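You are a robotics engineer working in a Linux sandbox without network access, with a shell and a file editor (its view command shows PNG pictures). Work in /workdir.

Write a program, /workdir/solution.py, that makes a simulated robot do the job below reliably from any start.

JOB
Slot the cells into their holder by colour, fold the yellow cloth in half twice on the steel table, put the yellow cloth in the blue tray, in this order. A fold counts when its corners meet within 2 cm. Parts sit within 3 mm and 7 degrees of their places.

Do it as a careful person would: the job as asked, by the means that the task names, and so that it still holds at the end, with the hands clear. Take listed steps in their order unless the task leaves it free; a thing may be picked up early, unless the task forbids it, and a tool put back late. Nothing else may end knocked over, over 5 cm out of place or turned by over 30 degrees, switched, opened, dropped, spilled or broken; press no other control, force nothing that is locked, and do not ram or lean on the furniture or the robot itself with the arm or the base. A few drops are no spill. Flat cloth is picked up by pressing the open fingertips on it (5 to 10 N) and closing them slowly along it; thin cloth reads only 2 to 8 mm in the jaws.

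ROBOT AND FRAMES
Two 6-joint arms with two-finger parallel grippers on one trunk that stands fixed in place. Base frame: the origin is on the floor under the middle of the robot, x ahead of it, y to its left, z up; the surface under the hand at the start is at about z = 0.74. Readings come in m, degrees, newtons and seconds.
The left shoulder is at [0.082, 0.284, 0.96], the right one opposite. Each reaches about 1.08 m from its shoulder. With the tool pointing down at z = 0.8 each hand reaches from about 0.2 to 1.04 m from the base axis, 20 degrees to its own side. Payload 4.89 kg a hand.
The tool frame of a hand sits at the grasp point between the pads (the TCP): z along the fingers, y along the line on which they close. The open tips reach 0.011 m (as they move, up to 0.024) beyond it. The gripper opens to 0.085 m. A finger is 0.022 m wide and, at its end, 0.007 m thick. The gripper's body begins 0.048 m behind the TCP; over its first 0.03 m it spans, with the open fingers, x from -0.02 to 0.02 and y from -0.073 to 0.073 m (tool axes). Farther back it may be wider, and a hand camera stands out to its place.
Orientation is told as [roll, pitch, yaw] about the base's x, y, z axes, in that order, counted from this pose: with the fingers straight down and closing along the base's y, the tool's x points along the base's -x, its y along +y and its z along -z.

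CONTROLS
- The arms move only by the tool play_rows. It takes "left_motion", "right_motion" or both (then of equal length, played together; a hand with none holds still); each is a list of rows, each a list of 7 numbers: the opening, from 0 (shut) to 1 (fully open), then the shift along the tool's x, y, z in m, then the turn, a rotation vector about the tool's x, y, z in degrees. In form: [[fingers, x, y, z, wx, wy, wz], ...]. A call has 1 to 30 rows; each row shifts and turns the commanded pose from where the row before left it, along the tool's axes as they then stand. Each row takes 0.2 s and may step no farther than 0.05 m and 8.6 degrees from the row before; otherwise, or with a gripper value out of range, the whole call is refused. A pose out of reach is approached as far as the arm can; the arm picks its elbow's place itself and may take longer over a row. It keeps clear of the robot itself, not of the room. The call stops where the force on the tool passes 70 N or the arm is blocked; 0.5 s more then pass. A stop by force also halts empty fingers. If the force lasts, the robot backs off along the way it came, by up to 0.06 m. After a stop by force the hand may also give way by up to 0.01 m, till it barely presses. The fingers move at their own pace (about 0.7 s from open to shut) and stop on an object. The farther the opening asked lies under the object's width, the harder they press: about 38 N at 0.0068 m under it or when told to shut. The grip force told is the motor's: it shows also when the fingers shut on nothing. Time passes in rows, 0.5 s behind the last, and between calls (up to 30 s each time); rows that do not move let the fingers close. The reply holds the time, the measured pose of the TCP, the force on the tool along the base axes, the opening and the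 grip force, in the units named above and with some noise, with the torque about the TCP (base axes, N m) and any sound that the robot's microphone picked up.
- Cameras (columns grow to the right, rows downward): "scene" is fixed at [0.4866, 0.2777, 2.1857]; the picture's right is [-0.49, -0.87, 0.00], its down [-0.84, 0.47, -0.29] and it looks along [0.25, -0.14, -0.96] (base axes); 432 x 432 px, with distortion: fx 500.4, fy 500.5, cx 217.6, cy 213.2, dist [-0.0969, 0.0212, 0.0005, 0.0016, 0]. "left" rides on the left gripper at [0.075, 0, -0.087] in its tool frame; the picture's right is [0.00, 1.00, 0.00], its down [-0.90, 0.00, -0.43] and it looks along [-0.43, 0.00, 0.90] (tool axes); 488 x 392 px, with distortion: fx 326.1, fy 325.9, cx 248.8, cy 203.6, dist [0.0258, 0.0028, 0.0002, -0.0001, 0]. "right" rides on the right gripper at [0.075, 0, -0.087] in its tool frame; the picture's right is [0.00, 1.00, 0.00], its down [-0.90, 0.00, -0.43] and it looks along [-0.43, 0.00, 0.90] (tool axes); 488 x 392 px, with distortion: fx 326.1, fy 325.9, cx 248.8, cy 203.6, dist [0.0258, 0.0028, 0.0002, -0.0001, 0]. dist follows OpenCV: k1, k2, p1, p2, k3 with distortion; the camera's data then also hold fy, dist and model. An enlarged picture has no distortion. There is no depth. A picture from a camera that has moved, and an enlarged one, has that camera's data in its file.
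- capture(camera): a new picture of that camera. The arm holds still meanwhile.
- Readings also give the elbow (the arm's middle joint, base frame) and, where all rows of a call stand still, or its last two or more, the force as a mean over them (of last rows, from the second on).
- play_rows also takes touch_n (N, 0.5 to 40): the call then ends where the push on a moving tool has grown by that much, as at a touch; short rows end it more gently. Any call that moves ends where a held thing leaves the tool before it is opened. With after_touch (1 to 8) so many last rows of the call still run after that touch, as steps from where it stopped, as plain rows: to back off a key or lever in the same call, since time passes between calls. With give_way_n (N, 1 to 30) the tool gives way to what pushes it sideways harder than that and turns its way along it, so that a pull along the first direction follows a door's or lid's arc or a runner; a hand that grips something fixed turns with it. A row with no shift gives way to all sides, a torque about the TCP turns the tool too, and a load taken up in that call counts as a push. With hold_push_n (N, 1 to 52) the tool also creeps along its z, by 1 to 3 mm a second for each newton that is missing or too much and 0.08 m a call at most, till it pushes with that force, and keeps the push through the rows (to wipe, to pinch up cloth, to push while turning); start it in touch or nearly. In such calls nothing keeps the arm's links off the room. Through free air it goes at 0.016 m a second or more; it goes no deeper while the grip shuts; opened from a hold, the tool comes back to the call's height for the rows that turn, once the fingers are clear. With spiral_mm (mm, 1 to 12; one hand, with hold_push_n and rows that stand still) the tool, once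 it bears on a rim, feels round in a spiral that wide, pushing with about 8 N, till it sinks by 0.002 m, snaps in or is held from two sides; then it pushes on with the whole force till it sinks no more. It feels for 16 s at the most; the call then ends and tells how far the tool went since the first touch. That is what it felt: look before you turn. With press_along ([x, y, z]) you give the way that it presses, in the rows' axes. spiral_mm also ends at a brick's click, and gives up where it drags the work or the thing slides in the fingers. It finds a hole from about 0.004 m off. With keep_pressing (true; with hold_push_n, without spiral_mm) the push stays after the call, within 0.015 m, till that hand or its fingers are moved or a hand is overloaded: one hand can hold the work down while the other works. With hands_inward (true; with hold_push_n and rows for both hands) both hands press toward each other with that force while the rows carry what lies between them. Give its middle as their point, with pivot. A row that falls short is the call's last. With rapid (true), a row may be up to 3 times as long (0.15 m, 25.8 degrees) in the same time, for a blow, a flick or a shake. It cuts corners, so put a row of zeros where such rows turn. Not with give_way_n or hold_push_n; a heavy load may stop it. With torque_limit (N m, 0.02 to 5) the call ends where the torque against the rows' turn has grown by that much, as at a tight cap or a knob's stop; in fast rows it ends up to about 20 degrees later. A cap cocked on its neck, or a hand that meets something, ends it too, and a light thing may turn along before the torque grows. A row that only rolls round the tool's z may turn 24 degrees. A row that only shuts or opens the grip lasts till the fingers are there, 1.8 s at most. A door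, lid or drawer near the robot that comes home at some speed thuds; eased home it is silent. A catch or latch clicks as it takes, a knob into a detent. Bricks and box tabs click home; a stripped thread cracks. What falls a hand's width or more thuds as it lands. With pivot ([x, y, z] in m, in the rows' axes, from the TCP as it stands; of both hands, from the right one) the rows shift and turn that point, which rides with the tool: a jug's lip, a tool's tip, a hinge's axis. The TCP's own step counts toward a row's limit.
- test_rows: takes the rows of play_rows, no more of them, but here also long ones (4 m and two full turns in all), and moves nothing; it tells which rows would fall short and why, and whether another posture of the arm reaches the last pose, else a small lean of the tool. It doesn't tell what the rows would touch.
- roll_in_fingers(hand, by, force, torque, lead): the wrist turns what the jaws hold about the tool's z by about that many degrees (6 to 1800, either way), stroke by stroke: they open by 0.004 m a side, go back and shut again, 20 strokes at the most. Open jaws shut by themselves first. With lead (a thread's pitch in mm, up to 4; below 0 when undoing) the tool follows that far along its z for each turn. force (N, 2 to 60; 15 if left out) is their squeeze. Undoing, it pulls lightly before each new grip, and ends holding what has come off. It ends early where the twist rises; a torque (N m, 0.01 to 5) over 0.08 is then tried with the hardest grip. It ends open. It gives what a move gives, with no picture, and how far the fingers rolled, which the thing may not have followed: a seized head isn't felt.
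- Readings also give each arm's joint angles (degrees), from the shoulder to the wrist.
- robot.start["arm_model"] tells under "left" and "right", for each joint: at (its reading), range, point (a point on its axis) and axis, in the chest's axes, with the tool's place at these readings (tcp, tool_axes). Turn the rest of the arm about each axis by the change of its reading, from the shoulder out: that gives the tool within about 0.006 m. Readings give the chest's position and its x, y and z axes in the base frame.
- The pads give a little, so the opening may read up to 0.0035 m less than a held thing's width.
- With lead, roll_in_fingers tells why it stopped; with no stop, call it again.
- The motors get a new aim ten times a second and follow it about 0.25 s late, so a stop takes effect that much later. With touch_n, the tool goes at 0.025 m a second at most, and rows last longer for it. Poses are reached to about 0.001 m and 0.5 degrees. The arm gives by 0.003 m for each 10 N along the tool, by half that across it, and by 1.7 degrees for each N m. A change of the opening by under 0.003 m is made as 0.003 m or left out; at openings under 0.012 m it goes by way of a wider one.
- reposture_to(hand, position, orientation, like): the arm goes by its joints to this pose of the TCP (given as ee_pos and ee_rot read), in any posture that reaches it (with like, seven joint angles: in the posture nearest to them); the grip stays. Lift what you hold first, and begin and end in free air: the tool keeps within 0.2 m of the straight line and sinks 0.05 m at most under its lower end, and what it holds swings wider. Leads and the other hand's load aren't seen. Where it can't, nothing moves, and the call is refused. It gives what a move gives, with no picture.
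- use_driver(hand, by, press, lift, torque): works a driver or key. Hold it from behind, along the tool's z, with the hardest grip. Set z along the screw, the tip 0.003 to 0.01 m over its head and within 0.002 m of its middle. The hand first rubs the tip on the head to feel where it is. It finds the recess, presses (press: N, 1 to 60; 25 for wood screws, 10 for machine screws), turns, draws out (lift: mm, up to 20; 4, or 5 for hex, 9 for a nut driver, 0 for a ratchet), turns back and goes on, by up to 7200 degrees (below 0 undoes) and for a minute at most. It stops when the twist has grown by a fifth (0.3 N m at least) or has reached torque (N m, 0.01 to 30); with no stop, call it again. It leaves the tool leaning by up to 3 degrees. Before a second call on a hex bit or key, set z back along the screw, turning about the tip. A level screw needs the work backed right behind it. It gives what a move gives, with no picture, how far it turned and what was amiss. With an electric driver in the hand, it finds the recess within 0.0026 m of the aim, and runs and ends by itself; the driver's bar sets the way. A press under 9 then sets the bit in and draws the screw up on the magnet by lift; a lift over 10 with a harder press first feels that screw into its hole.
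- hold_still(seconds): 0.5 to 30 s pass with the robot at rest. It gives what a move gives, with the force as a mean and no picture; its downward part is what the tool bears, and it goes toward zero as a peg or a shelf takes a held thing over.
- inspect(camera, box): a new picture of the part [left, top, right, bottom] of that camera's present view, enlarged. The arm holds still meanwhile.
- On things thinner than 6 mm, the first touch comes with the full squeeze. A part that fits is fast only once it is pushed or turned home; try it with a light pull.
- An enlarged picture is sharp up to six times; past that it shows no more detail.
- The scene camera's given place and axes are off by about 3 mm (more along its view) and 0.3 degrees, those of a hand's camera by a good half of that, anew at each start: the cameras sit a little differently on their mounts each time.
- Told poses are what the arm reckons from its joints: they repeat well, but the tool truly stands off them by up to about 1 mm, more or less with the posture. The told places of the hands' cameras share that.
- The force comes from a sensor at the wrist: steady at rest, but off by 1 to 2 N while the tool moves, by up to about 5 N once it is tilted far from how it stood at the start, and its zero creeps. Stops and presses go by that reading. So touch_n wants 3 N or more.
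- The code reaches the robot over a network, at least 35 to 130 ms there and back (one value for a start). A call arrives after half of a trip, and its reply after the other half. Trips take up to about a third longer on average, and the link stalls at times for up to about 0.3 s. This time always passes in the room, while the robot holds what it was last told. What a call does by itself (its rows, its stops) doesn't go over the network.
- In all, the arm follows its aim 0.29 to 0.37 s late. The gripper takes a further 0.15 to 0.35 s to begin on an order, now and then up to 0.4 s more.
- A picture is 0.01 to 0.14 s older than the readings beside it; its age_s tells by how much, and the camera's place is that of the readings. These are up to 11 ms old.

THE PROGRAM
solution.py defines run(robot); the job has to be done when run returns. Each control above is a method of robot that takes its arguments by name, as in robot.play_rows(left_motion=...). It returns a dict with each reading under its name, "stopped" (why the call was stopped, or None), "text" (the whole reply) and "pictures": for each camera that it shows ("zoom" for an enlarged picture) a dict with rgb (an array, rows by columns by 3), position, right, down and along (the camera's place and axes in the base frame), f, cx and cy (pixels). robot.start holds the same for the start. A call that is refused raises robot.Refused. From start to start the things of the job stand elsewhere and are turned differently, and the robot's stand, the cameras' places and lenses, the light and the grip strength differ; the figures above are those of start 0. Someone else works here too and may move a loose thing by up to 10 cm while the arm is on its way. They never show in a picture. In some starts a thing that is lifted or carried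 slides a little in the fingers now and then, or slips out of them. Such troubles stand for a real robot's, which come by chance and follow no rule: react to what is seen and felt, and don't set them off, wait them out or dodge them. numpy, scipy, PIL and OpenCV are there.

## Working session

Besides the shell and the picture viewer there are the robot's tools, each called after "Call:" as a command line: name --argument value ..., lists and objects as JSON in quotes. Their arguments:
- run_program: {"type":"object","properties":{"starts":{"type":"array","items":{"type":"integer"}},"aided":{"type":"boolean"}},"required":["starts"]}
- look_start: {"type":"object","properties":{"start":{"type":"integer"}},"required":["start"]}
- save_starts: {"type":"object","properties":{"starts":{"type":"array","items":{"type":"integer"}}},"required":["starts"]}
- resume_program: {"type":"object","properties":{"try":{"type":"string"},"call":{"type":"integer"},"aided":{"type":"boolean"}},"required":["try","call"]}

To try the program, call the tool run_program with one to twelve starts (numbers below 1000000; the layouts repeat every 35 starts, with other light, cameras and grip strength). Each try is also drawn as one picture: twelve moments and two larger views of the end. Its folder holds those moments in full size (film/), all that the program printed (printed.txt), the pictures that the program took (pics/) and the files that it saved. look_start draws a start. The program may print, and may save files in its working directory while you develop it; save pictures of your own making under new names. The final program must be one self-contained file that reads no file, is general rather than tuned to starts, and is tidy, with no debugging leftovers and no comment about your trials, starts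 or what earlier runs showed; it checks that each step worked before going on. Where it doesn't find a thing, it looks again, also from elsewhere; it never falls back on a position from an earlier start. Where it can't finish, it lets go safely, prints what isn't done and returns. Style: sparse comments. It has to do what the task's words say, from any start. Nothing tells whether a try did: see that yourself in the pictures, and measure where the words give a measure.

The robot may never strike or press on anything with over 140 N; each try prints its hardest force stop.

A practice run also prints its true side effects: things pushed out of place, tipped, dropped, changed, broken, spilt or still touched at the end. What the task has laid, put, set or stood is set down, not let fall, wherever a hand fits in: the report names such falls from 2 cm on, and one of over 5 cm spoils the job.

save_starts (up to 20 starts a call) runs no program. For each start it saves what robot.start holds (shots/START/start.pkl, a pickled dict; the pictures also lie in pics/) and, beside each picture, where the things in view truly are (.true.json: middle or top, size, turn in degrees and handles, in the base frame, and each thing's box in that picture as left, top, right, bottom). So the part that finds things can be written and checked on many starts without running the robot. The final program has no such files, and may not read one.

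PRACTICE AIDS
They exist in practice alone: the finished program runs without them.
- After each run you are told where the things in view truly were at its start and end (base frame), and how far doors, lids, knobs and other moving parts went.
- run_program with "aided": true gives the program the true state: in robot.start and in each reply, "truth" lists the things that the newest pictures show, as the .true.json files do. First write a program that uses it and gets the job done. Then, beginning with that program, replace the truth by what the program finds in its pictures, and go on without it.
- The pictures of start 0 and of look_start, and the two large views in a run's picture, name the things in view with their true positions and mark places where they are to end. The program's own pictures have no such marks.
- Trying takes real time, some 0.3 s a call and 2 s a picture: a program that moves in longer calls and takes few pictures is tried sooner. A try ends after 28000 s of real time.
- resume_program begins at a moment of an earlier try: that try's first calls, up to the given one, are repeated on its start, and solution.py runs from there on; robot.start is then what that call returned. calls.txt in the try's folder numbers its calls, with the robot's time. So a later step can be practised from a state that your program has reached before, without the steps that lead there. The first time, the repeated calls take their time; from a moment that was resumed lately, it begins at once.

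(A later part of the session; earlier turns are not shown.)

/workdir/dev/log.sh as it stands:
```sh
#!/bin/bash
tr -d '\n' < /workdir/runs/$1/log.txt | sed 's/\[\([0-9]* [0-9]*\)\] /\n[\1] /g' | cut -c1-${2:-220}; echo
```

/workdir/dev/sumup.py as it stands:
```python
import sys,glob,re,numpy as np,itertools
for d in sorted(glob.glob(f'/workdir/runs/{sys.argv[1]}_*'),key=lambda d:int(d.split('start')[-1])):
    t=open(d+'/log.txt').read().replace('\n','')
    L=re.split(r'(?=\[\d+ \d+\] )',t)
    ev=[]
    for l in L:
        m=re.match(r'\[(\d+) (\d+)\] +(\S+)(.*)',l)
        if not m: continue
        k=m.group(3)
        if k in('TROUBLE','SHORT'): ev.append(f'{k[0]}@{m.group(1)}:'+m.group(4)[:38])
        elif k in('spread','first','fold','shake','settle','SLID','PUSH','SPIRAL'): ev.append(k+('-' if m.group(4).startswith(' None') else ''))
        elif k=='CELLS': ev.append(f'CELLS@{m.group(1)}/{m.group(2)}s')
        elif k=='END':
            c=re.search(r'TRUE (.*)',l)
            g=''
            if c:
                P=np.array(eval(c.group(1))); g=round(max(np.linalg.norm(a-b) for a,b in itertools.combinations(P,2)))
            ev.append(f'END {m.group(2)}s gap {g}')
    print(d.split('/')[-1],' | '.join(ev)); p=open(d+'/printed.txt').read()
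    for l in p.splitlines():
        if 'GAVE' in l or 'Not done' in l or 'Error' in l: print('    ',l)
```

Call:
run_program --starts '[21,10,25,32,33,0,18,6,2,4,9,11]' --aided true

```text
start 21: the program ran to its end; ended at 770 s after 397 calls; force stops 0; side effects: none; picture: runs/036_start21/film.png
truly, at the start (base frame, m): red reference cell middle [0.79, 0.455, 0.764], turned 120.0 degrees; orange reference cell middle [0.734, 0.154, 0.764], turned 1.0 degrees; green reference cell middle [0.673, 0.329, 0.764], turned 85.0 degrees; blue reference cell middle [0.709, 0.055, 0.764], turned -72.0 degrees; purple reference cell middle [0.785, 0.216, 0.764], turned -52.0 degrees; pink reference cell middle [0.804, 0.114, 0.764], turned -103.0 degrees; white reference cell middle [0.771, 0.405, 0.764], turned -126.0 degrees; grey reference cell middle [0.81, 0.027, 0.764], turned 32.0 degrees; black reference cell middle [0.732, 0.109, 0.764], turned 71.0 degrees; yellow cloth middle [0.804, -0.074, 0.759], its own corners [[0.824, -0.05, 0.742], [0.814, -0.153, 0.741], [0.784, -0.179, 0.741], [0.706, 0.027, 0.768]], 29% lying open; steel table top [0.974, -0.06, 0.74], turned -90.0 degrees; cel tray top [0.79, -0.4, 0.744], turned -90.0 degrees; wooden cell holder middle [0.86, 0.25, 0.753], turned -90.0 degrees; blue tray middle [0.79, -0.4, 0.751], turned -90.0 degrees
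truly, at the end (base frame, m): red reference cell middle [0.883, 0.329, 0.772], turned -90.0 degrees; orange reference cell middle [0.883, 0.29, 0.772], turned -90.0 degrees; yellow reference cell middle [0.719, 0.005, 0.746], turned 59.0 degrees; green reference cell middle [0.884, 0.209, 0.772], turned -90.0 degrees; blue reference cell middle [0.884, 0.169, 0.772], turned -90.0 degrees; purple reference cell middle [0.841, 0.329, 0.772], turned -90.0 degrees; pink reference cell middle [0.841, 0.29, 0.772], turned -90.0 degrees; white reference cell middle [0.841, 0.249, 0.772], turned -90.0 degrees; grey reference cell middle [0.842, 0.209, 0.772], turned -90.0 degrees; black reference cell middle [0.842, 0.169, 0.772], turned -90.0 degrees; yellow cloth middle [0.803, -0.085, 0.76], its own corners [[0.788, -0.111, 0.741], [0.776, -0.091, 0.741], [0.807, -0.128, 0.741], [0.836, -0.092, 0.741]], 22% lying open; steel table top [0.974, -0.06, 0.74], turned -90.0 degrees; cel tray top [0.79, -0.4, 0.744], turned -90.0 degrees; blue tray middle [0.79, -0.4, 0.751], turned -90.0 degrees
GAVE UP 1 of the cells are not in their holes
Trying the cloth again: it has moved
Trying the cloth again: it is not in the fingers
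Trying the cloth again: a hand fell short of its goal
Trying the cloth again: a hand fell short of its goal
Trying the cloth again: a hand fell short of its goal
Trying the cloth again: a hand fell short of its goal
Trying the cloth again: a hand fell short of its goal
Trying the cloth again: a hand fell short of its goal
GAVE UP the cloth is not folded and in the tray

start 10: the program ran to its end; ended at 496 s after 284 calls; force stops 0; side effects: none; picture: runs/036_start10/film.png
truly, at the start (base frame, m): red reference cell middle [0.781, 0.501, 0.764], turned -115.0 degrees; orange reference cell middle [0.58, 0.284, 0.764], turned -73.0 degrees; yellow reference cell middle [0.702, 0.186, 0.764], turned -40.0 degrees; green reference cell middle [0.788, 0.275, 0.764], turned -25.0 degrees; blue reference cell middle [0.648, 0.164, 0.764], turned 125.0 degrees; purple reference cell middle [0.662, 0.291, 0.764], turned -73.0 degrees; pink reference cell middle [0.759, 0.238, 0.764], turned -24.0 degrees; white reference cell middle [0.716, 0.413, 0.764], turned 113.0 degrees; grey reference cell middle [0.758, 0.103, 0.764], turned 2.0 degrees; black reference cell middle [0.749, 0.309, 0.764], turned 5.0 degrees; yellow cloth middle [0.735, -0.05, 0.757], its own corners [[0.746, -0.005, 0.741], [0.775, -0.127, 0.741], [0.707, -0.163, 0.741], [0.613, 0.051, 0.741]], 33% lying open; steel table top [0.974, -0.01, 0.74], turned -90.0 degrees; cel tray top [0.79, -0.35, 0.744], turned -90.0 degrees; blue tray middle [0.79, -0.35, 0.751], turned -90.0 degrees; wooden cell holder middle [0.86, 0.3, 0.753], turned -90.0 degrees
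truly, at the end (base frame, m): red reference cell middle [0.882, 0.379, 0.772], turned -91.0 degrees; orange reference cell middle [0.882, 0.339, 0.772], turned -90.0 degrees; yellow reference cell middle [0.882, 0.3, 0.772], turned -90.0 degrees; green reference cell middle [0.882, 0.259, 0.772], turned -90.0 degrees; blue reference cell middle [0.882, 0.219, 0.772], turned -90.0 degrees; purple reference cell middle [0.84, 0.379, 0.772], turned -90.0 degrees; pink reference cell middle [0.84, 0.339, 0.772], turned -90.0 degrees; white reference cell middle [0.84, 0.299, 0.772], turned -90.0 degrees; grey reference cell middle [0.84, 0.259, 0.772], turned -90.0 degrees; black reference cell middle [0.84, 0.219, 0.772], turned -90.0 degrees; yellow cloth middle [0.788, -0.351, 0.748], its own corners [[0.715, -0.272, 0.752], [0.717, -0.274, 0.745], [0.721, -0.268, 0.748], [0.727, -0.269, 0.75]], 26% lying open; steel table top [0.974, -0.01, 0.74], turned -90.0 degrees; cel tray top [0.79, -0.35, 0.744], turned -90.0 degrees; blue tray middle [0.79, -0.35, 0.751], turned -90.0 degrees

start 25: the program ran to its end; ended at 503 s after 277 calls; force stops 0; side effects: none; picture: runs/036_start25/film.png
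truly, at the start (base frame, m): red reference cell middle [0.766, 0.481, 0.764], turned 35.0 degrees; orange reference cell middle [0.642, 0.212, 0.764], turned -25.0 degrees; yellow reference cell middle [0.676, 0.139, 0.764], turned -87.0 degrees; green reference cell middle [0.653, 0.348, 0.764], turned -29.0 degrees; blue reference cell middle [0.584, 0.196, 0.764], turned 56.0 degrees; purple reference cell middle [0.8, 0.459, 0.764], turned -12.0 degrees; pink reference cell middle [0.783, 0.153, 0.764], turned -125.0 degrees; white reference cell middle [0.603, 0.301, 0.764], turned -6.0 degrees; grey reference cell middle [0.668, 0.08, 0.764], turned -157.0 degrees; black reference cell middle [0.76, 0.235, 0.764], turned 63.0 degrees; yellow cloth middle [0.823, -0.039, 0.76], its own corners [[0.845, -0.013, 0.741], [0.855, -0.11, 0.741], [0.78, -0.134, 0.741], [0.731, 0.074, 0.742]], 30% lying open; steel table top [0.974, -0.06, 0.74], turned -90.0 degrees; cel tray top [0.79, -0.4, 0.744], turned -90.0 degrees; blue tray middle [0.79, -0.4, 0.751], turned -90.0 degrees
truly, at the end (base frame, m): green reference cell middle [0.883, 0.21, 0.772], turned -90.0 degrees; blue reference cell middle [0.883, 0.17, 0.772], turned -90.0 degrees; grey reference cell middle [0.841, 0.209, 0.772], turned -90.0 degrees; black reference cell middle [0.841, 0.17, 0.772], turned -90.0 degrees; yellow cloth middle [0.795, -0.405, 0.748], its own corners [[0.72, -0.327, 0.753], [0.721, -0.329, 0.745], [0.725, -0.328, 0.747], [0.729, -0.326, 0.752]], 26% lying open; steel table top [0.974, -0.06, 0.74], turned -90.0 degrees; cel tray top [0.79, -0.4, 0.744], turned -90.0 degrees; blue tray middle [0.79, -0.4, 0.751], turned -90.0 degrees

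start 32: the program ran to its end; ended at 514 s after 292 calls; force stops 0; side effects: none; picture: runs/036_start32/film.png
truly, at the start (base frame, m): red reference cell middle [0.804, 0.536, 0.764], turned 121.0 degrees; orange reference cell middle [0.706, 0.35, 0.764], turned -28.0 degrees; yellow reference cell middle [0.856, 0.104, 0.764], turned 25.0 degrees; green reference cell middle [0.687, 0.484, 0.764], turned 6.0 degrees; blue reference cell middle [0.667, 0.218, 0.764], turned -28.0 degrees; purple reference cell middle [0.753, 0.355, 0.764], turned 124.0 degrees; pink reference cell middle [0.717, 0.29, 0.764], turned -99.0 degrees; white reference cell middle [0.607, 0.39, 0.764], turned -152.0 degrees; grey reference cell middle [0.712, 0.21, 0.764], turned 33.0 degrees; black reference cell middle [0.789, 0.232, 0.764], turned -111.0 degrees; yellow cloth middle [0.773, -0.055, 0.757], its own corners [[0.776, -0.015, 0.741], [0.847, -0.104, 0.741], [0.772, -0.161, 0.741], [0.64, 0.026, 0.741]], 33% lying open; steel table top [0.974, -0.01, 0.74], turned -90.0 degrees; cel tray top [0.79, -0.35, 0.744], turned -90.0 degrees; wooden cell holder middle [0.86, 0.3, 0.753], turned -90.0 degrees; blue tray middle [0.79, -0.35, 0.751], turned -90.0 degrees
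truly, at the end (base frame, m): red reference cell middle [0.879, 0.38, 0.772], turned -90.0 degrees; orange reference cell middle [0.879, 0.339, 0.772], turned -91.0 degrees; green reference cell middle [0.878, 0.259, 0.772], turned -90.0 degrees; blue reference cell middle [0.878, 0.22, 0.772], turned -90.0 degrees; purple reference cell middle [0.837, 0.38, 0.772], turned -90.0 degrees; pink reference cell middle [0.837, 0.341, 0.772], turned -91.0 degrees; white reference cell middle [0.837, 0.3, 0.772], turned -91.0 degrees; grey reference cell middle [0.837, 0.259, 0.772], turned -91.0 degrees; black reference cell middle [0.837, 0.22, 0.772], turned -90.0 degrees; yellow cloth middle [0.793, -0.348, 0.748], its own corners [[0.719, -0.271, 0.755], [0.718, -0.275, 0.745], [0.72, -0.272, 0.747], [0.725, -0.271, 0.751]], 27% lying open; steel table top [0.974, -0.01, 0.74], turned -90.0 degrees; cel tray top [0.79, -0.35, 0.744], turned -90.0 degrees; blue tray middle [0.79, -0.35, 0.751], turned -90.0 degrees

start 33: the program ran to its end; ended at 526 s after 296 calls; force stops 0; side effects: none; picture: runs/036_start33/film.png
truly, at the start (base frame, m): red reference cell middle [0.854, 0.475, 0.764], turned 47.0 degrees; orange reference cell middle [0.758, 0.322, 0.764], turned -107.0 degrees; yellow reference cell middle [0.761, 0.087, 0.764], turned 119.0 degrees; green reference cell middle [0.678, 0.357, 0.764], turned 89.0 degrees; blue reference cell middle [0.713, 0.202, 0.764], turned 142.0 degrees; purple reference cell middle [0.819, 0.336, 0.764], turned 119.0 degrees; pink reference cell middle [0.833, 0.14, 0.764], turned -4.0 degrees; white reference cell middle [0.73, 0.474, 0.764], turned -24.0 degrees; grey reference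 cell middle [0.746, 0.233, 0.764], turned 56.0 degrees; black reference cell middle [0.784, 0.282, 0.764], turned -113.0 degrees; yellow cloth middle [0.837, -0.062, 0.758], its own corners [[0.832, -0.01, 0.741], [0.919, -0.093, 0.741], [0.858, -0.151, 0.741], [0.681, -0.025, 0.742]], 33% lying open; steel table top [1.024, -0.01, 0.74], turned -90.0 degrees; cel tray top [0.84, -0.35, 0.744], turned -90.0 degrees
truly, at the end (base frame, m): red reference cell middle [0.933, 0.379, 0.772], turned -90.0 degrees; orange reference cell middle [0.933, 0.339, 0.772], turned -90.0 degrees; yellow reference cell middle [0.933, 0.3, 0.772], turned -90.0 degrees; green reference cell middle [0.933, 0.26, 0.772], turned -90.0 degrees; blue reference cell middle [0.933, 0.22, 0.772], turned -90.0 degrees; purple reference cell middle [0.891, 0.38, 0.772], turned -90.0 degrees; pink reference cell middle [0.891, 0.34, 0.772], turned -90.0 degrees; white reference cell middle [0.891, 0.299, 0.772], turned -90.0 degrees; grey reference cell middle [0.891, 0.26, 0.772], turned -91.0 degrees; black reference cell middle [0.891, 0.221, 0.772], turned -90.0 degrees; yellow cloth middle [0.835, -0.353, 0.748], its own corners [[0.762, -0.275, 0.753], [0.761, -0.279, 0.745], [0.763, -0.272, 0.752], [0.772, -0.274, 0.754]], 26% lying open; steel table top [1.024, -0.01, 0.74], turned -90.0 degrees; cel tray top [0.84, -0.35, 0.744], turned -90.0 degrees; blue tray middle [0.84, -0.35, 0.751], turned -90.0 degrees

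start 0: the program ran to its end; ended at 604 s after 332 calls; force stops 0; side effects: none; picture: runs/036_start0/film.png
truly, at the start (base frame, m): red reference cell middle [0.802, 0.235, 0.764], turned -163.0 degrees; orange reference cell middle [0.748, 0.224, 0.764], turned 37.0 degrees; yellow reference cell middle [0.778, 0.057, 0.764], turned -71.0 degrees; green reference cell middle [0.727, 0.258, 0.764], turned -171.0 degrees; blue reference cell middle [0.774, 0.095, 0.764], turned -50.0 degrees; purple reference cell middle [0.703, 0.19, 0.764], turned 18.0 degrees; pink reference cell middle [0.853, 0.267, 0.764], turned 5.0 degrees; white reference cell middle [0.746, 0.31, 0.764], turned 124.0 degrees; grey reference cell middle [0.825, 0.008, 0.764], turned 49.0 degrees; black reference cell middle [0.857, 0.348, 0.764], turned -110.0 degrees; yellow cloth middle [0.892, -0.103, 0.759], its own corners [[0.913, -0.075, 0.741], [0.95, -0.172, 0.741], [0.867, -0.206, 0.741], [0.787, 0.015, 0.741]], 31% lying open; steel table top [1.074, -0.06, 0.74], turned -90.0 degrees; cel tray top [0.89, -0.4, 0.744], turned -90.0 degrees; blue tray middle [0.89, -0.4, 0.751], turned -90.0 degrees
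truly, at the end (base frame, m): red reference cell middle [0.984, 0.332, 0.772], turned -90.0 degrees; orange reference cell middle [0.984, 0.291, 0.772], turned -90.0 degrees; yellow reference cell middle [0.984, 0.251, 0.772], turned -91.0 degrees; green reference cell middle [0.984, 0.212, 0.772], turned -90.0 degrees; blue reference cell middle [0.984, 0.171, 0.772], turned -90.0 degrees; purple reference cell middle [0.942, 0.331, 0.772], turned -91.0 degrees; pink reference cell middle [0.942, 0.292, 0.772], turned -90.0 degrees; white reference cell middle [0.942, 0.252, 0.772], turned -91.0 degrees; grey reference cell middle [0.943, 0.212, 0.772], turned -90.0 degrees; black reference cell middle [0.942, 0.172, 0.772], turned -90.0 degrees; yellow cloth middle [0.875, -0.156, 0.769], its own corners [[0.823, -0.213, 0.746], [0.839, -0.188, 0.741], [0.856, -0.134, 0.741], [0.931, -0.111, 0.741]], 15% lying open; steel table top [1.074, -0.06, 0.74], turned -90.0 degrees; cel tray top [0.89, -0.4, 0.744], turned -90.0 degrees
Trying the cloth again: it is not in the fingers
Trying the cloth again: a hand fell short of its goal
Trying the cloth again: a hand fell short of its goal
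Trying the cloth again: a hand fell short of its goal
Trying the cloth again: stopped in row 3 (right hand): the held thing left the tool; the commanded pose is now the measured one
Trying the cloth again: stopped in row 3 (right hand): the held thing left the tool; the commanded pose is now the measured one
Trying the cloth again: a hand fell short of its goal
Trying the cloth again: a hand fell short of its goal
Trying the cloth again: a hand fell short of its goal
GAVE UP the cloth is not folded and in the tray

start 18: the program ran to its end; ended at 515 s after 291 calls; force stops 0; side effects: none; picture: runs/036_start18/film.png
truly, at the start (base frame, m): red reference cell middle [0.897, 0.324, 0.764], turned -119.0 degrees; orange reference cell middle [0.694, 0.11, 0.764], turned 44.0 degrees; yellow reference cell middle [0.81, 0.018, 0.764], turned 83.0 degrees; green reference cell middle [0.677, 0.302, 0.764], turned -121.0 degrees; blue reference cell middle [0.776, 0.052, 0.764], turned 172.0 degrees; purple reference cell middle [0.736, 0.121, 0.764], turned -82.0 degrees; pink reference cell middle [0.925, -0.019, 0.764], turned -79.0 degrees; white reference cell middle [0.793, 0.273, 0.764], turned 152.0 degrees; grey reference cell middle [0.757, -0.058, 0.764], turned -47.0 degrees; black reference cell middle [0.793, 0.124, 0.764], turned -99.0 degrees; yellow cloth middle [0.844, -0.207, 0.756], its own corners [[0.846, -0.15, 0.741], [0.916, -0.247, 0.741], [0.852, -0.325, 0.741], [0.7, -0.141, 0.741]], 33% lying open; steel table top [1.024, -0.16, 0.74], turned -90.0 degrees; cel tray top [0.84, -0.5, 0.744], turned -90.0 degrees; blue tray middle [0.84, -0.5, 0.751], turned -90.0 degrees; wooden cell holder middle [0.91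, 0.15, 0.753], turned -90.0 degrees
truly, at the end (base frame, m): red reference cell middle [0.929, 0.23, 0.772], turned -90.0 degrees; orange reference cell middle [0.929, 0.191, 0.772], turned -91.0 degrees; yellow reference cell middle [0.929, 0.15, 0.772], turned -90.0 degrees; green reference cell middle [0.929, 0.11, 0.772], turned -90.0 degrees; blue reference cell middle [0.929, 0.07, 0.772], turned -90.0 degrees; purple reference cell middle [0.887, 0.229, 0.772], turned -90.0 degrees; pink reference cell middle [0.888, 0.19, 0.772], turned -91.0 degrees; white reference cell middle [0.887, 0.15, 0.772], turned -90.0 degrees; grey reference cell middle [0.887, 0.11, 0.772], turned -90.0 degrees; black reference cell middle [0.888, 0.069, 0.772], turned -90.0 degrees; yellow cloth middle [0.834, -0.499, 0.748], its own corners [[0.757, -0.425, 0.753], [0.76, -0.425, 0.745], [0.764, -0.42, 0.746], [0.766, -0.421, 0.748]], 26% lying open; steel table top [1.024, -0.16, 0.74], turned -90.0 degrees; cel tray top [0.84, -0.5, 0.744], turned -90.0 degrees; blue tray middle [0.84, -0.5, 0.751], turned -90.0 degrees

start 6: the program ran to its end; ended at 732 s after 386 calls; force stops 0; side effects: none; picture: runs/036_start6/film.png
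truly, at the start (base frame, m): red reference cell middle [0.743, 0.354, 0.764], turned 6.0 degrees; orange reference cell middle [0.819, 0.481, 0.764], turned 132.0 degrees; yellow reference cell middle [0.833, 0.265, 0.764], turned 70.0 degrees; green reference cell middle [0.809, 0.551, 0.764], turned 152.0 degrees; blue reference cell middle [0.791, 0.377, 0.764], turned -122.0 degrees; purple reference cell middle [0.72, 0.411, 0.764], turned 61.0 degrees; pink reference cell middle [0.798, 0.262, 0.764], turned -124.0 degrees; white reference cell middle [0.793, 0.418, 0.764], turned -19.0 degrees; grey reference cell middle [0.805, 0.203, 0.764], turned 92.0 degrees; black reference cell middle [0.824, 0.333, 0.764], turned -99.0 degrees; yellow cloth middle [0.885, -0.003, 0.759], its own corners [[0.896, 0.045, 0.741], [0.941, -0.061, 0.741], [0.881, -0.102, 0.741], [0.774, 0.098, 0.741]], 31% lying open; steel table top [1.074, 0.04, 0.74], turned -90.0 degrees; cel tray top [0.89, -0.3, 0.744], turned -90.0 degrees
truly, at the end (base frame, m): red reference cell middle [0.979, 0.43, 0.772], turned -90.0 degrees; orange reference cell middle [0.98, 0.389, 0.772], turned -91.0 degrees; yellow reference cell middle [0.979, 0.35, 0.772], turned -91.0 degrees; green reference cell middle [0.979, 0.309, 0.772], turned -91.0 degrees; blue reference cell middle [0.979, 0.269, 0.772], turned -90.0 degrees; purple reference cell middle [0.937, 0.43, 0.772], turned -91.0 degrees; pink reference cell middle [0.937, 0.389, 0.772], turned -90.0 degrees; white reference cell middle [0.937, 0.349, 0.772], turned -91.0 degrees; grey reference cell middle [0.937, 0.31, 0.772], turned -90.0 degrees; black reference cell middle [0.937, 0.269, 0.772], turned -90.0 degrees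; yellow cloth middle [0.871, 0.075, 0.756], its own corners [[1.014, 0.089, 0.742], [0.903, -0.003, 0.746], [0.765, 0.025, 0.741], [0.891, 0.037, 0.761]], 25% lying open; steel table top [1.074, 0.04, 0.74], turned -90.0 degrees; cel tray top [0.89, -0.3, 0.744], turned -90.0 degrees
Trying the cloth again: it does not slide into place
Trying the cloth again: a hand fell short of its goal
Trying the cloth again: a hand fell short of its goal
Trying the cloth again: a hand fell short of its goal
Trying the cloth again: a hand fell short of its goal
Trying the cloth again: a hand fell short of its goal
GAVE UP the cloth is not folded and in the tray

start 2: the program ran to its end; ended at 724 s after 377 calls; force stops 0; side effects: none; picture: runs/036_start2/film.png
truly, at the start (base frame, m): red reference cell middle [0.923, 0.462, 0.764], turned 29.0 degrees; orange reference cell middle [0.85, 0.217, 0.764], turned -140.0 degrees; yellow reference cell middle [0.971, 0.04, 0.764], turned 144.0 degrees; green reference cell middle [0.814, 0.387, 0.764], turned 35.0 degrees; blue reference cell middle [0.784, 0.265, 0.764], turned -132.0 degrees; purple reference cell middle [0.748, 0.293, 0.764], turned -114.0 degrees; pink reference cell middle [0.876, 0.134, 0.764], turned -148.0 degrees; white reference cell middle [0.74, 0.413, 0.764], turned -141.0 degrees; grey reference cell middle [0.732, 0.183, 0.764], turned 112.0 degrees; black reference cell middle [0.841, 0.287, 0.764], turned 76.0 degrees; yellow cloth middle [0.876, -0.056, 0.759], its own corners [[0.884, -0.018, 0.741], [0.955, -0.097, 0.741], [0.902, -0.155, 0.741], [0.741, 0.022, 0.741]], 32% lying open; steel table top [1.074, -0.01, 0.74], turned -90.0 degrees; cel tray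 top [0.89, -0.35, 0.744], turned -90.0 degrees; blue tray middle [0.89, -0.35, 0.751], turned -90.0 degrees
truly, at the end (base frame, m): red reference cell middle [0.984, 0.379, 0.772], turned -90.0 degrees; orange reference cell middle [0.984, 0.34, 0.772], turned -90.0 degrees; green reference cell middle [0.984, 0.26, 0.772], turned -90.0 degrees; blue reference cell middle [0.983, 0.219, 0.772], turned -90.0 degrees; purple reference cell middle [0.942, 0.379, 0.772], turned -90.0 degrees; pink reference cell middle [0.942, 0.339, 0.772], turned -90.0 degrees; white reference cell middle [0.942, 0.299, 0.772], turned -90.0 degrees; grey reference cell middle [0.942, 0.259, 0.772], turned -91.0 degrees; black reference cell middle [0.941, 0.219, 0.772], turned -90.0 degrees; yellow cloth middle [0.879, -0.026, 0.747], its own corners [[0.844, 0.117, 0.741], [0.788, -0.137, 0.749], [0.768, -0.082, 0.741], [0.872, 0.07, 0.741]], 37% lying open; steel table top [1.074, -0.01, 0.74], turned -90.0 degrees; cel tray top [0.89, -0.35, 0.744], turned -90.0 degrees
Trying the cloth again: a hand fell short of its goal
Trying the cloth again: it is not in the fingers
Trying the cloth again: it is not in the fingers
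Trying the cloth again: it is not in the fingers
Trying the cloth again: it is not in the fingers
Trying the cloth again: it is not in the fingers
GAVE UP the cloth is not folded and in the tray

start 4: the program ran to its end; ended at 696 s after 351 calls; force stops 0; side effects: none; picture: runs/036_start4/film.png
truly, at the start (base frame, m): red reference cell middle [0.908, 0.331, 0.764], turned 118.0 degrees; orange reference cell middle [0.79, 0.254, 0.764], turned 42.0 degrees; yellow reference cell middle [0.871, -0.005, 0.764], turned 100.0 degrees; green reference cell middle [0.771, 0.386, 0.764], turned 53.0 degrees; blue reference cell middle [0.774, 0.198, 0.764], turned 4.0 degrees; purple reference cell middle [0.954, 0.359, 0.764], turned 94.0 degrees; pink reference cell middle [0.865, 0.083, 0.764], turned 25.0 degrees; white reference cell middle [0.756, 0.309, 0.764], turned 133.0 degrees; grey reference cell middle [0.765, 0.064, 0.764], turned -38.0 degrees; black reference cell middle [0.844, 0.217, 0.764], turned 151.0 degrees; yellow cloth middle [0.927, -0.17, 0.757], its own corners [[0.93, -0.109, 0.741], [0.995, -0.22, 0.741], [0.928, -0.285, 0.741], [0.787, -0.09, 0.741]], 33% lying open; steel table top [1.074, -0.11, 0.74], turned -90.0 degrees; cel tray top [0.89, -0.45, 0.744], turned -90.0 degrees; blue tray middle [0.89, -0.45, 0.751], turned -90.0 degrees
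truly, at the end (base frame, m): red reference cell middle [0.982, 0.28, 0.772], turned -91.0 degrees; green reference cell middle [0.98, 0.16, 0.772], turned -91.0 degrees; purple reference cell middle [0.94, 0.28, 0.772], turned -90.0 degrees; pink reference cell middle [0.94, 0.24, 0.772], turned -90.0 degrees; grey reference cell middle [0.938, 0.161, 0.772], turned -90.0 degrees; black reference cell middle [0.938, 0.12, 0.772], turned -90.0 degrees; yellow cloth middle [0.845, 0.006, 0.759], its own corners [[0.906, 0.033, 0.752], [0.823, -0.046, 0.741], [0.854, -0.086, 0.754], [0.933, -0.017, 0.743]], 22% lying open; steel table top [1.074, -0.11, 0.74], turned -90.0 degrees; cel tray top [0.89, -0.45, 0.744], turned -90.0 degrees
Trying the cloth again: a hand fell short of its goal
Trying the cloth again: a hand fell short of its goal
Trying the cloth again: a hand fell short of its goal
Trying the cloth again: stopped in row 15 (right hand): the held thing left the tool; the commanded pose is now the measured one
Trying the cloth again: a hand fell short of its goal
Trying the cloth again: a hand fell short of its goal
Trying the cloth again: a hand fell short of its goal
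Trying the cloth again: a hand fell short of its goal
GAVE UP the cloth is not folded and in the tray

start 9: the program ran to its end; ended at 503 s after 275 calls; force stops 0; side effects: none; picture: runs/036_start9/film.png
truly, at the start (base frame, m): red reference cell middle [0.762, 0.387, 0.764], turned 150.0 degrees; orange reference cell middle [0.721, 0.317, 0.764], turned -127.0 degrees; yellow reference cell middle [0.682, 0.049, 0.764], turned -44.0 degrees; green reference cell middle [0.611, 0.241, 0.764], turned -164.0 degrees; blue reference cell middle [0.653, 0.101, 0.764], turned -112.0 degrees; purple reference cell middle [0.737, 0.151, 0.764], turned 129.0 degrees; pink reference cell middle [0.768, 0.049, 0.764], turned 81.0 degrees; white reference cell middle [0.672, 0.185, 0.764], turned 38.0 degrees; grey reference cell middle [0.635, 0.168, 0.764], turned 136.0 degrees; black reference cell middle [0.707, 0.237, 0.764], turned -127.0 degrees; yellow cloth middle [0.75, -0.092, 0.758], its own corners [[0.778, -0.056, 0.741], [0.801, -0.164, 0.741], [0.725, -0.211, 0.741], [0.64, 0.015, 0.742]], 31% lying open; steel table top [0.974, -0.11, 0.74], turned -90.0 degrees; cel tray top [0.79, -0.45, 0.744], turned -90.0 degrees; blue tray middle [0.79, -0.45, 0.751], turned -90.0 degrees; wooden cell holder middle [0.86, 0.2, 0.753], turned -90.0 degrees
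truly, at the end (base frame, m): red reference cell middle [0.882, 0.28, 0.772], turned -90.0 degrees; orange reference cell middle [0.882, 0.24, 0.772], turned -90.0 degrees; yellow reference cell middle [0.882, 0.2, 0.772], turned -90.0 degrees; green reference cell middle [0.883, 0.16, 0.772], turned -90.0 degrees; blue reference cell middle [0.883, 0.12, 0.772], turned -90.0 degrees; purple reference cell middle [0.84, 0.28, 0.772], turned -90.0 degrees; pink reference cell middle [0.84, 0.24, 0.772], turned -90.0 degrees; white reference cell middle [0.84, 0.199, 0.772], turned -90.0 degrees; grey reference cell middle [0.841, 0.16, 0.772], turned -90.0 degrees; black reference cell middle [0.841, 0.12, 0.772], turned -90.0 degrees; yellow cloth middle [0.784, -0.451, 0.748], its own corners [[0.711, -0.374, 0.753], [0.708, -0.378, 0.745], [0.712, -0.377, 0.746], [0.718, -0.374, 0.75]], 26% lying open; steel table top [0.974, -0.11, 0.74], turned -90.0 degrees; cel tray top [0.79, -0.45, 0.744], turned -90.0 degrees; blue tray middle [0.79, -0.45, 0.751], turned -90.0 degrees

start 11: the program ran to its end; ended at 498 s after 275 calls; force stops 0; side effects: none; picture: runs/036_start11/film.png
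truly, at the start (base frame, m): red reference cell middle [0.801, 0.476, 0.764], turned 172.0 degrees; orange reference cell middle [0.693, 0.227, 0.764], turned -113.0 degrees; yellow reference cell middle [0.792, 0.177, 0.764], turned 60.0 degrees; green reference cell middle [0.667, 0.537, 0.764], turned 4.0 degrees; blue reference cell middle [0.679, 0.189, 0.764], turned 63.0 degrees; purple reference cell middle [0.784, 0.389, 0.764], turned -13.0 degrees; pink reference cell middle [0.831, 0.222, 0.764], turned 136.0 degrees; white reference cell middle [0.719, 0.462, 0.764], turned 177.0 degrees; grey reference cell middle [0.617, 0.285, 0.764], turned 158.0 degrees; black reference cell middle [0.722, 0.263, 0.764], turned -155.0 degrees; yellow cloth middle [0.753, -0.034, 0.758], its own corners [[0.757, 0.004, 0.741], [0.83, -0.068, 0.741], [0.763, -0.16, 0.741], [0.598, 0.015, 0.741]], 32% lying open; steel table top [0.974, 0.04, 0.74], turned -90.0 degrees; cel tray top [0.79, -0.3, 0.744], turned -90.0 degrees; wooden cell holder middle [0.86, 0.35, 0.753], turned -90.0 degrees; blue tray middle [0.79, -0.3, 0.751], turned -90.0 degrees
truly, at the end (base frame, m): red reference cell middle [0.883, 0.43, 0.772], turned -90.0 degrees; orange reference cell middle [0.883, 0.39, 0.772], turned -90.0 degrees; yellow reference cell middle [0.883, 0.351, 0.772], turned -90.0 degrees; green reference cell middle [0.884, 0.31, 0.772], turned -90.0 degrees; blue reference cell middle [0.884, 0.27, 0.772], turned -90.0 degrees; purple reference cell middle [0.841, 0.429, 0.772], turned -90.0 degrees; pink reference cell middle [0.841, 0.389, 0.772], turned -90.0 degrees; white reference cell middle [0.841, 0.35, 0.772], turned -90.0 degrees; grey reference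 cell middle [0.842, 0.31, 0.772], turned -89.0 degrees; black reference cell middle [0.842, 0.27, 0.772], turned -90.0 degrees; yellow cloth middle [0.785, -0.303, 0.748], its own corners [[0.713, -0.225, 0.751], [0.71, -0.229, 0.745], [0.712, -0.227, 0.746], [0.72, -0.224, 0.75]], 26% lying open; steel table top [0.974, 0.04, 0.74], turned -90.0 degrees; cel tray top [0.79, -0.3, 0.744], turned -90.0 degrees; blue tray middle [0.79, -0.3, 0.751], turned -90.0 degrees
```

```bash
cd /workdir; python3 dev/sumup.py 036
```

```text
036_start0 CELLS@176/285s | spread | T@197: it is not in the fingers | spread | first | S@225: {'left': (array([0.6401, 0.118 , 0.95 | T@225: a hand fell short of its goal | S@226: {'left': (array([0.8901, 0.113 , 0.77 | spread- | shake | S@241: {'right': (array([ 0.7601, -0.0725,   | T@241: a hand fell short of its goal | S@243: {'right': (array([ 0.7421, -0.2592,   | spread- | shake | S@256: {'right': (array([ 0.7601, -0.0575,   | T@256: a hand fell short of its goal | S@258: {'right': (array([ 0.7521, -0.1805,   | spread- | shake | T@271: stopped in row 3 (right hand): the he | spread- | shake | T@284: stopped in row 3 (right hand): the he | spread- | shake | S@297: {'right': (array([ 0.7601, -0.0425,   | T@297: a hand fell short of its goal | S@299: {'right': (array([ 0.7461, -0.2277,   | spread- | shake | S@312: {'right': (array([ 0.7601, -0.0575,   | T@312: a hand fell short of its goal | S@314: {'right': (array([ 0.7401, -0.275 ,   | spread- | shake | S@327: {'right': (array([ 0.7601, -0.0875,   | T@327: a hand fell short of its goal | S@329: {'right': (array([ 0.7401, -0.275 ,   | END 604s gap 149
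     GAVE UP the cloth is not folded and in the tray
036_start2 CELLS@196/310s | spread | first | fold | S@286: {'right': (array([ 0.89  , -0.066 ,   | T@286: a hand fell short of its goal | spread | spread | T@314: it is not in the fingers | spread | T@328: it is not in the fingers | spread | T@342: it is not in the fingers | spread | T@356: it is not in the fingers | spread | T@370: it is not in the fingers | END 724s gap 260
     GAVE UP the cloth is not folded and in the tray
036_start4 PUSH | CELLS@207/368s | spread | S@224: {'left': (array([ 0.8023, -0.107 ,  0 | T@224: a hand fell short of its goal | spread | S@230: {'left': (array([ 0.8028, -0.1077,  0 | T@230: a hand fell short of its goal | spread | S@236: {'left': (array([ 0.8028, -0.1075,  0 | T@236: a hand fell short of its goal | spread | T@247: stopped in row 15 (right hand): the h | S@250: {'left': (array([0.7579, 0.0284, 0.97 | spread | spread | first | spread- | shake | S@300: {'left': (array([ 0.7599, -0.0324,  1 | T@300: a hand fell short of its goal | S@302: {'left': (array([0.7399, 0.1701, 0.76 | shake | S@316: {'left': (array([ 0.7599, -0.0174,  1 | T@316: a hand fell short of its goal | S@318: {'left': (array([0.7399, 0.1701, 0.76 | shake | S@330: {'left': (array([ 0.7599, -0.0324,  1 | T@330: a hand fell short of its goal | S@332: {'left': (array([0.7459, 0.1229, 0.83 | shake | S@346: {'left': (array([0.7599, 0.0126, 0.99 | T@346: a hand fell short of its goal | S@348: {'left': (array([0.7459, 0.1229, 0.83 | END 696s gap 130
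     GAVE UP the cloth is not folded and in the tray
036_start6 PUSH | SPIRAL | PUSH | CELLS@190/326s | spread | first | T@259: it does not slide into place | fold | S@300: {'right': (array([ 0.889 , -0.02  ,   | T@300: a hand fell short of its goal | spread- | shake | S@316: {'right': (array([ 0.7601, -0.075 ,   | T@316: a hand fell short of its goal | S@318: {'right': (array([ 0.7401, -0.2475,   | spread- | shake | S@331: {'right': (array([ 0.7601, -0.045 ,   | T@331: a hand fell short of its goal | S@333: {'right': (array([ 0.7461, -0.2003,   | spread- | shake | S@346: {'right': (array([ 0.7601, -0.045 ,   | T@346: a hand fell short of its goal | S@348: {'right': (array([ 0.7541, -0.1373,   | spread | spread- | shake | S@381: {'left': (array([0.7601, 0.075 , 1.01 | T@381: a hand fell short of its goal | S@383: {'left': (array([0.7441, 0.216 , 0.81 | END 732s gap 257
     GAVE UP the cloth is not folded and in the tray
036_start9 CELLS@186/305s | spread | first | fold | settle | END 502s gap 12
036_start10 CELLS@173/273s | spread | first | fold | settle | END 496s gap 13
036_start11 CELLS@178/293s | spread | first | fold | settle | END 498s gap 12
036_start18 PUSH | CELLS@183/291s | spread | first | fold | settle | END 514s gap 11
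036_start21 CELLS@241/408s | spread | T@259: it has moved | spread | T@272: it is not in the fingers | spread | spread | shake | S@317: {'left': (array([ 0.6605, -0.0135,  1 | T@317: a hand fell short of its goal | S@319: {'left': (array([0.6545, 0.1088, 0.92 | shake | S@332: {'right': (array([ 0.6605, -0.1185,   | T@332: a hand fell short of its goal | S@334: {'right': (array([ 0.6405, -0.276 ,   | shake | S@347: {'right': (array([ 0.6605, -0.1035,   | T@347: a hand fell short of its goal | S@349: {'right': (array([ 0.6405, -0.276 ,   | shake | S@362: {'right': (array([ 0.6605, -0.0435,   | T@362: a hand fell short of its goal | S@364: {'right': (array([ 0.6485, -0.213 ,   | shake | S@377: {'right': (array([ 0.6605, -0.0435,   | T@377: a hand fell short of its goal | S@379: {'right': (array([ 0.6425, -0.2602,   | shake | S@392: {'right': (array([ 0.6605, -0.0885,   | T@392: a hand fell short of its goal | S@394: {'right': (array([ 0.6405, -0.276 ,   | END 770s gap 59
     GAVE UP 1 of the cells are not in their holes
     GAVE UP the cloth is not folded and in the tray
036_start25 CELLS@172/279s | spread | first | fold | settle | END 503s gap 11
036_start32 PUSH | PUSH | CELLS@186/302s | spread | first | fold | settle | END 513s gap 11
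036_start33 PUSH | CELLS@191/312s | spread | first | fold | settle | END 526s gap 15
```

```bash
cd /workdir && for s in 0 2 4 6; do echo == $s; dev/log.sh 036_start$s 520 | sed -n '/CELLS DONE/,$p' | grep -v "widths\|agreed" | awk '/SHORT/{n++} n<2' | sed 's/array//g; s/  */ /g; s/.left_contact_force[^]]*\]//; s/.right_contact_force[^]]*\]//; s/.left_gripper_force[^,]*,//; s/.right_gripper_force[^,]*,//' | tail -n 14 | cut -c1-420 | awk '/shake/{exit} {print}'; done
```

```text
== 0
[192 312] look [ 0.2021 -0.1127] [0.2507 0.1824] -18.2677 0.6672 TRUE [[243,-75,1],[280,-172,1],[197,-206,1],[116,16,1]]
[192 312] halfway 0.18 [0.024, 0.0194, 0.0215] [-0.641, 0.073] 0.3075
[192 312] spread {'left': (([ 0.796 , -0.0121]), -155.55663338150538, -90), 'right': (([ 0.8596, -0.1824]), 13.837326431619601, -90)} [(([ 0.804, -0.168]), 0.23), (([ 0.866, -0.206]), 0.97), (([ 0.941, -0.185]), 0.28), (([ 0.992, -0.15 ]), 0.26), (([ 0.992, -0.077]), 0.33), (([ 0.96 , -0.046]), 0.57), (([0.786, 0.01 ]), 0.88)]
[197 326] TROUBLE it is not in the fingers
[206 347] look [ 0.1985 -0.1049] [0.2602 0.1835] -21.7871 0.6953 TRUE [[243,-75,1],[280,-170,1],[199,-201,1],[119,13,1]]
[206 347] halfway 0.1681 [0.0234, 0.0207, 0.023] [-0.57, -0.107] 0.3346
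[206 347] spread {'left': (([ 0.8003, -0.0142]), -152.63325005624105, -90), 'right': (([ 0.8594, -0.1776]), 20.155601665305994, -90)} [(([ 0.868, -0.201]), 0.88), (([ 0.94 , -0.184]), 0.27), (([ 0.991, -0.149]), 0.23), (([ 0.994, -0.078]), 0.34), (([ 0.966, -0.045]), 0.46), (([0.789, 0.008]), 0.22)]
[214 367] stretch 0.2185 2.9
[219 382] look [ 0.1984 -0.0222] [0.2576 0.3168] -3.3651 0.9489 TRUE [[81,146,1],[64,-167,1],[270,-168,3],[282,90,2]]
[219 382] halfway 0.3104 [0.0016, 0.0021, 0.0007] [-0.017, 0.011] 0.7805
[219 382] halfway 0.3104 [0.0016, 0.0021, 0.0007] [-0.017, 0.011] 0.7805
[219 382] first {'left': (([0.9068, 0.1147]), -92.95609368287425), 'right': (([ 0.892 , -0.1645]), 87.04390631712575)}
[225 397] SHORT {'left': (([0.6401, 0.118 , 0.9541]), ([0.9058, 0.1158, 0.9272])), 'right': (([ 0.6401, -0.173 , 0.9541]), ([ 0.8922, -0.1651, 0.9444]))} [',  'left hand out of reach, approached as far as the arm can: row 9 (row 9: joint 3 at its end (1 is at the shoulder); short by 0.017 m and 0.0 degrees)', ', 'right_gripper_force: 37.8']
[225 397] TROUBLE a hand fell short of its goal
== 2
[337 623] look [ 0.2315 -0.0239] [0.1804 0.3039] -20.9673 0.6624 TRUE [[193,124,1],[136,-154,12],[113,-83,5],[215,76,1]]
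[337 623] halfway 0.2822 [0.0221, 0.0315, 0.0023] [-0.156, -0.716] 0.3659
[337 623] spread {'left': (([0.8774, 0.1059]), -142.8018392718686, -90), 'right': (([ 0.8263, -0.1323]), 144.6799769784222, 90)} [(([ 0.812, -0.152]), 0.37), (([ 0.988, -0.049]), 0.29), (([1.009, 0.078]), 0.19), (([0.983, 0.107]), 0.04), (([0.863, 0.125]), 0.92), (([ 0.784, -0.081]), 0.81)]
[342 638] TROUBLE it is not in the fingers
[351 659] look [ 0.2286 -0.0184] [0.1813 0.2892] -21.2547 0.6963 TRUE [[187,120,1],[138,-143,11],[106,-84,3],[211,74,1]]
[351 659] halfway 0.2192 [0.0113, 0.0314, 0.0346] [-0.059, -0.455] 0.368
[351 659] spread {'left': (([0.8707, 0.1015]), -143.50783663382543, -90), 'right': (([ 0.8315, -0.1212]), 153.7677837564591, 90)} [(([ 0.821, -0.143]), 0.94), (([ 0.982, -0.054]), 0.14), (([1.003, 0.074]), 0.11), (([0.98 , 0.105]), 0.07), (([0.856, 0.121]), 0.86), (([ 0.778, -0.082]), 0.83)]
[356 672] TROUBLE it is not in the fingers
[365 693] look [ 0.2231 -0.0256] [0.1816 0.2769] -21.3332 0.7287 TRUE [[182,115,2],[129,-140,11],[103,-83,3],[207,68,1]]
[365 693] halfway 0.2127 [0.0119, 0.029, 0.0339] [-0.097, -0.361] 0.3693
[365 693] spread {'left': (([0.8648, 0.0954]), -148.07464173103986, -90), 'right': (([ 0.7992, -0.0786]), 94.90857415329248, 90)} [(([ 0.807, -0.14 ]), 0.99), (([ 0.973, -0.069]), 0.1), (([0.998, 0.068]), 0.26), (([0.852, 0.116]), 0.83), (([ 0.775, -0.081]), 0.78)]
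[370 709] TROUBLE it is not in the fingers
[377 724] END TRUE [[174,117,1],[118,-137,9],[98,-82,1],[202,70,1]]

== 4
[207 368] CELLS DONE
[219 388] edge 0.6699
[223 396] look [ 0.2352 -0.1882] [0.2565 0.1861] -4.2653 0.6568 TRUE [[260,-109,1],[325,-220,1],[258,-285,1],[117,-90,1]]
[223 396] halfway 0.1819 [0.0183, 0.0118, 0.0355] [-0.547, -0.433] 0.316
[223 396] spread {'left': (([ 0.8023, -0.107 ]), -135.929735192875, -90), 'right': (([ 0.9084, -0.2614]), 33.00149906244974, -90)} [(([ 0.922, -0.282]), 0.99), (([ 0.983, -0.231]), 0.49), (([ 1.033, -0.191]), 0.34), (([ 1.023, -0.157]), 0.0), (([ 0.785, -0.089]), 0.96)]
[224 400] SHORT {'left': (([ 0.8023, -0.107 , 0.8389]), ([ 0.8015, -0.1013, 0.907 ])), 'right': (([ 0.9084, -0.2614, 0.8389]), ([ 0.9101, -0.2613, 0.9044]))} [',  'left hand out of reach, approached as far as the arm can: row 17 (row 17: joint 3 at its end (1 is at the shoulder); short by 0.006 m and 1.0 degrees)', ', 'right_gripper_force: 0.0']
[224 400] TROUBLE a hand fell short of its goal
[229 412] look [ 0.2356 -0.1883] [0.2569 0.1868] -4.1876 0.6551 TRUE [[260,-109,1],[325,-220,1],[258,-285,1],[117,-90,1]]
[229 412] halfway 0.1812 [0.0188, 0.0123, 0.0355] [-0.551, -0.421] 0.3168
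[229 412] spread {'left': (([ 0.8028, -0.1077]), -136.41488501248875, -90), 'right': (([ 0.9088, -0.262 ]), 31.856217896983935, -90)} [(([ 0.851, -0.26 ]), 0.05), (([ 0.922, -0.283]), 1.0), (([ 0.983, -0.231]), 0.5), (([ 1.034, -0.192]), 0.34), (([ 1.024, -0.157]), 0.0), (([ 0.786, -0.09 ]), 0.79)]
== 6
[284 517] look [ 0.1172 -0.006 ] [0.1598 0.1636] 2.6113 0.9714 TRUE [[44,-88,11],[43,-90,2],[45,-87,3],[44,-81,8]]
[284 517] ends [[ 0.201 -0.0835] [ 0.1917 0.0768]] -177.8519 [0.1584 0.1578]
[284 517] slide [ 0.7874 -0.0063] -88.926 [0.7241494263048752, 0.0] 177.8519
[292 538] look [0.0541 0.0009] [0.1607 0.163 ] 1.9659 0.9724 TRUE [[128,83,11],[130,85,1],[128,82,3],[128,76,8]]
[292 538] ends [[-0.0286 0.0794] [-0.0222 -0.0823]] 1.8833 [0.1584 0.1578]
[295 546] under [([ 1.2, -2.7, 0.1])]
[299 555] tray (([ 0.889, -0.3 ]), 0.0) (([ 0.888, -0.299]), 0.0) TRUE [[85,-285,206],[98,-315,199],[94,-301,200],[101,-298,200]]
[300 558] SHORT {'right': (([ 0.889 , -0.02 , 0.9137]), ([ 0.8749, -0.088 , 0.9956]))} [',  ',  'right hand out of reach, approached as far as the arm can: row 9 (row 9: joint 3 at its end (1 is at the shoulder); short by 0.02 m and 0.0 degrees)']
[300 558] TROUBLE a hand fell short of its goal
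[308 573] look [ 0.0775 -0.066 ] [0.171 0.144] 0.0001 0.8521 TRUE [[8,-13,1],[18,-50,1],[13,-36,1],[28,-24,1]]
[310 575] look [ 0.0768 -0.065 ] [0.1706 0.142 ] 0.0 0.8474 TRUE [[8,-13,1],[18,-50,1],[13,-36,1],[28,-24,1]]
[310 575] halfway 0.1389 [0.0034, 0.0252, 0.0187] [-0.193, -0.095] 0.2068
[310 575] spread None [(([ 0.667, -0.135]), 0.96), (([ 0.82 , -0.131]), 0.62), (([ 0.816, -0.008]), 0.25), (([0.672, 0.004]), 0.75)]
```

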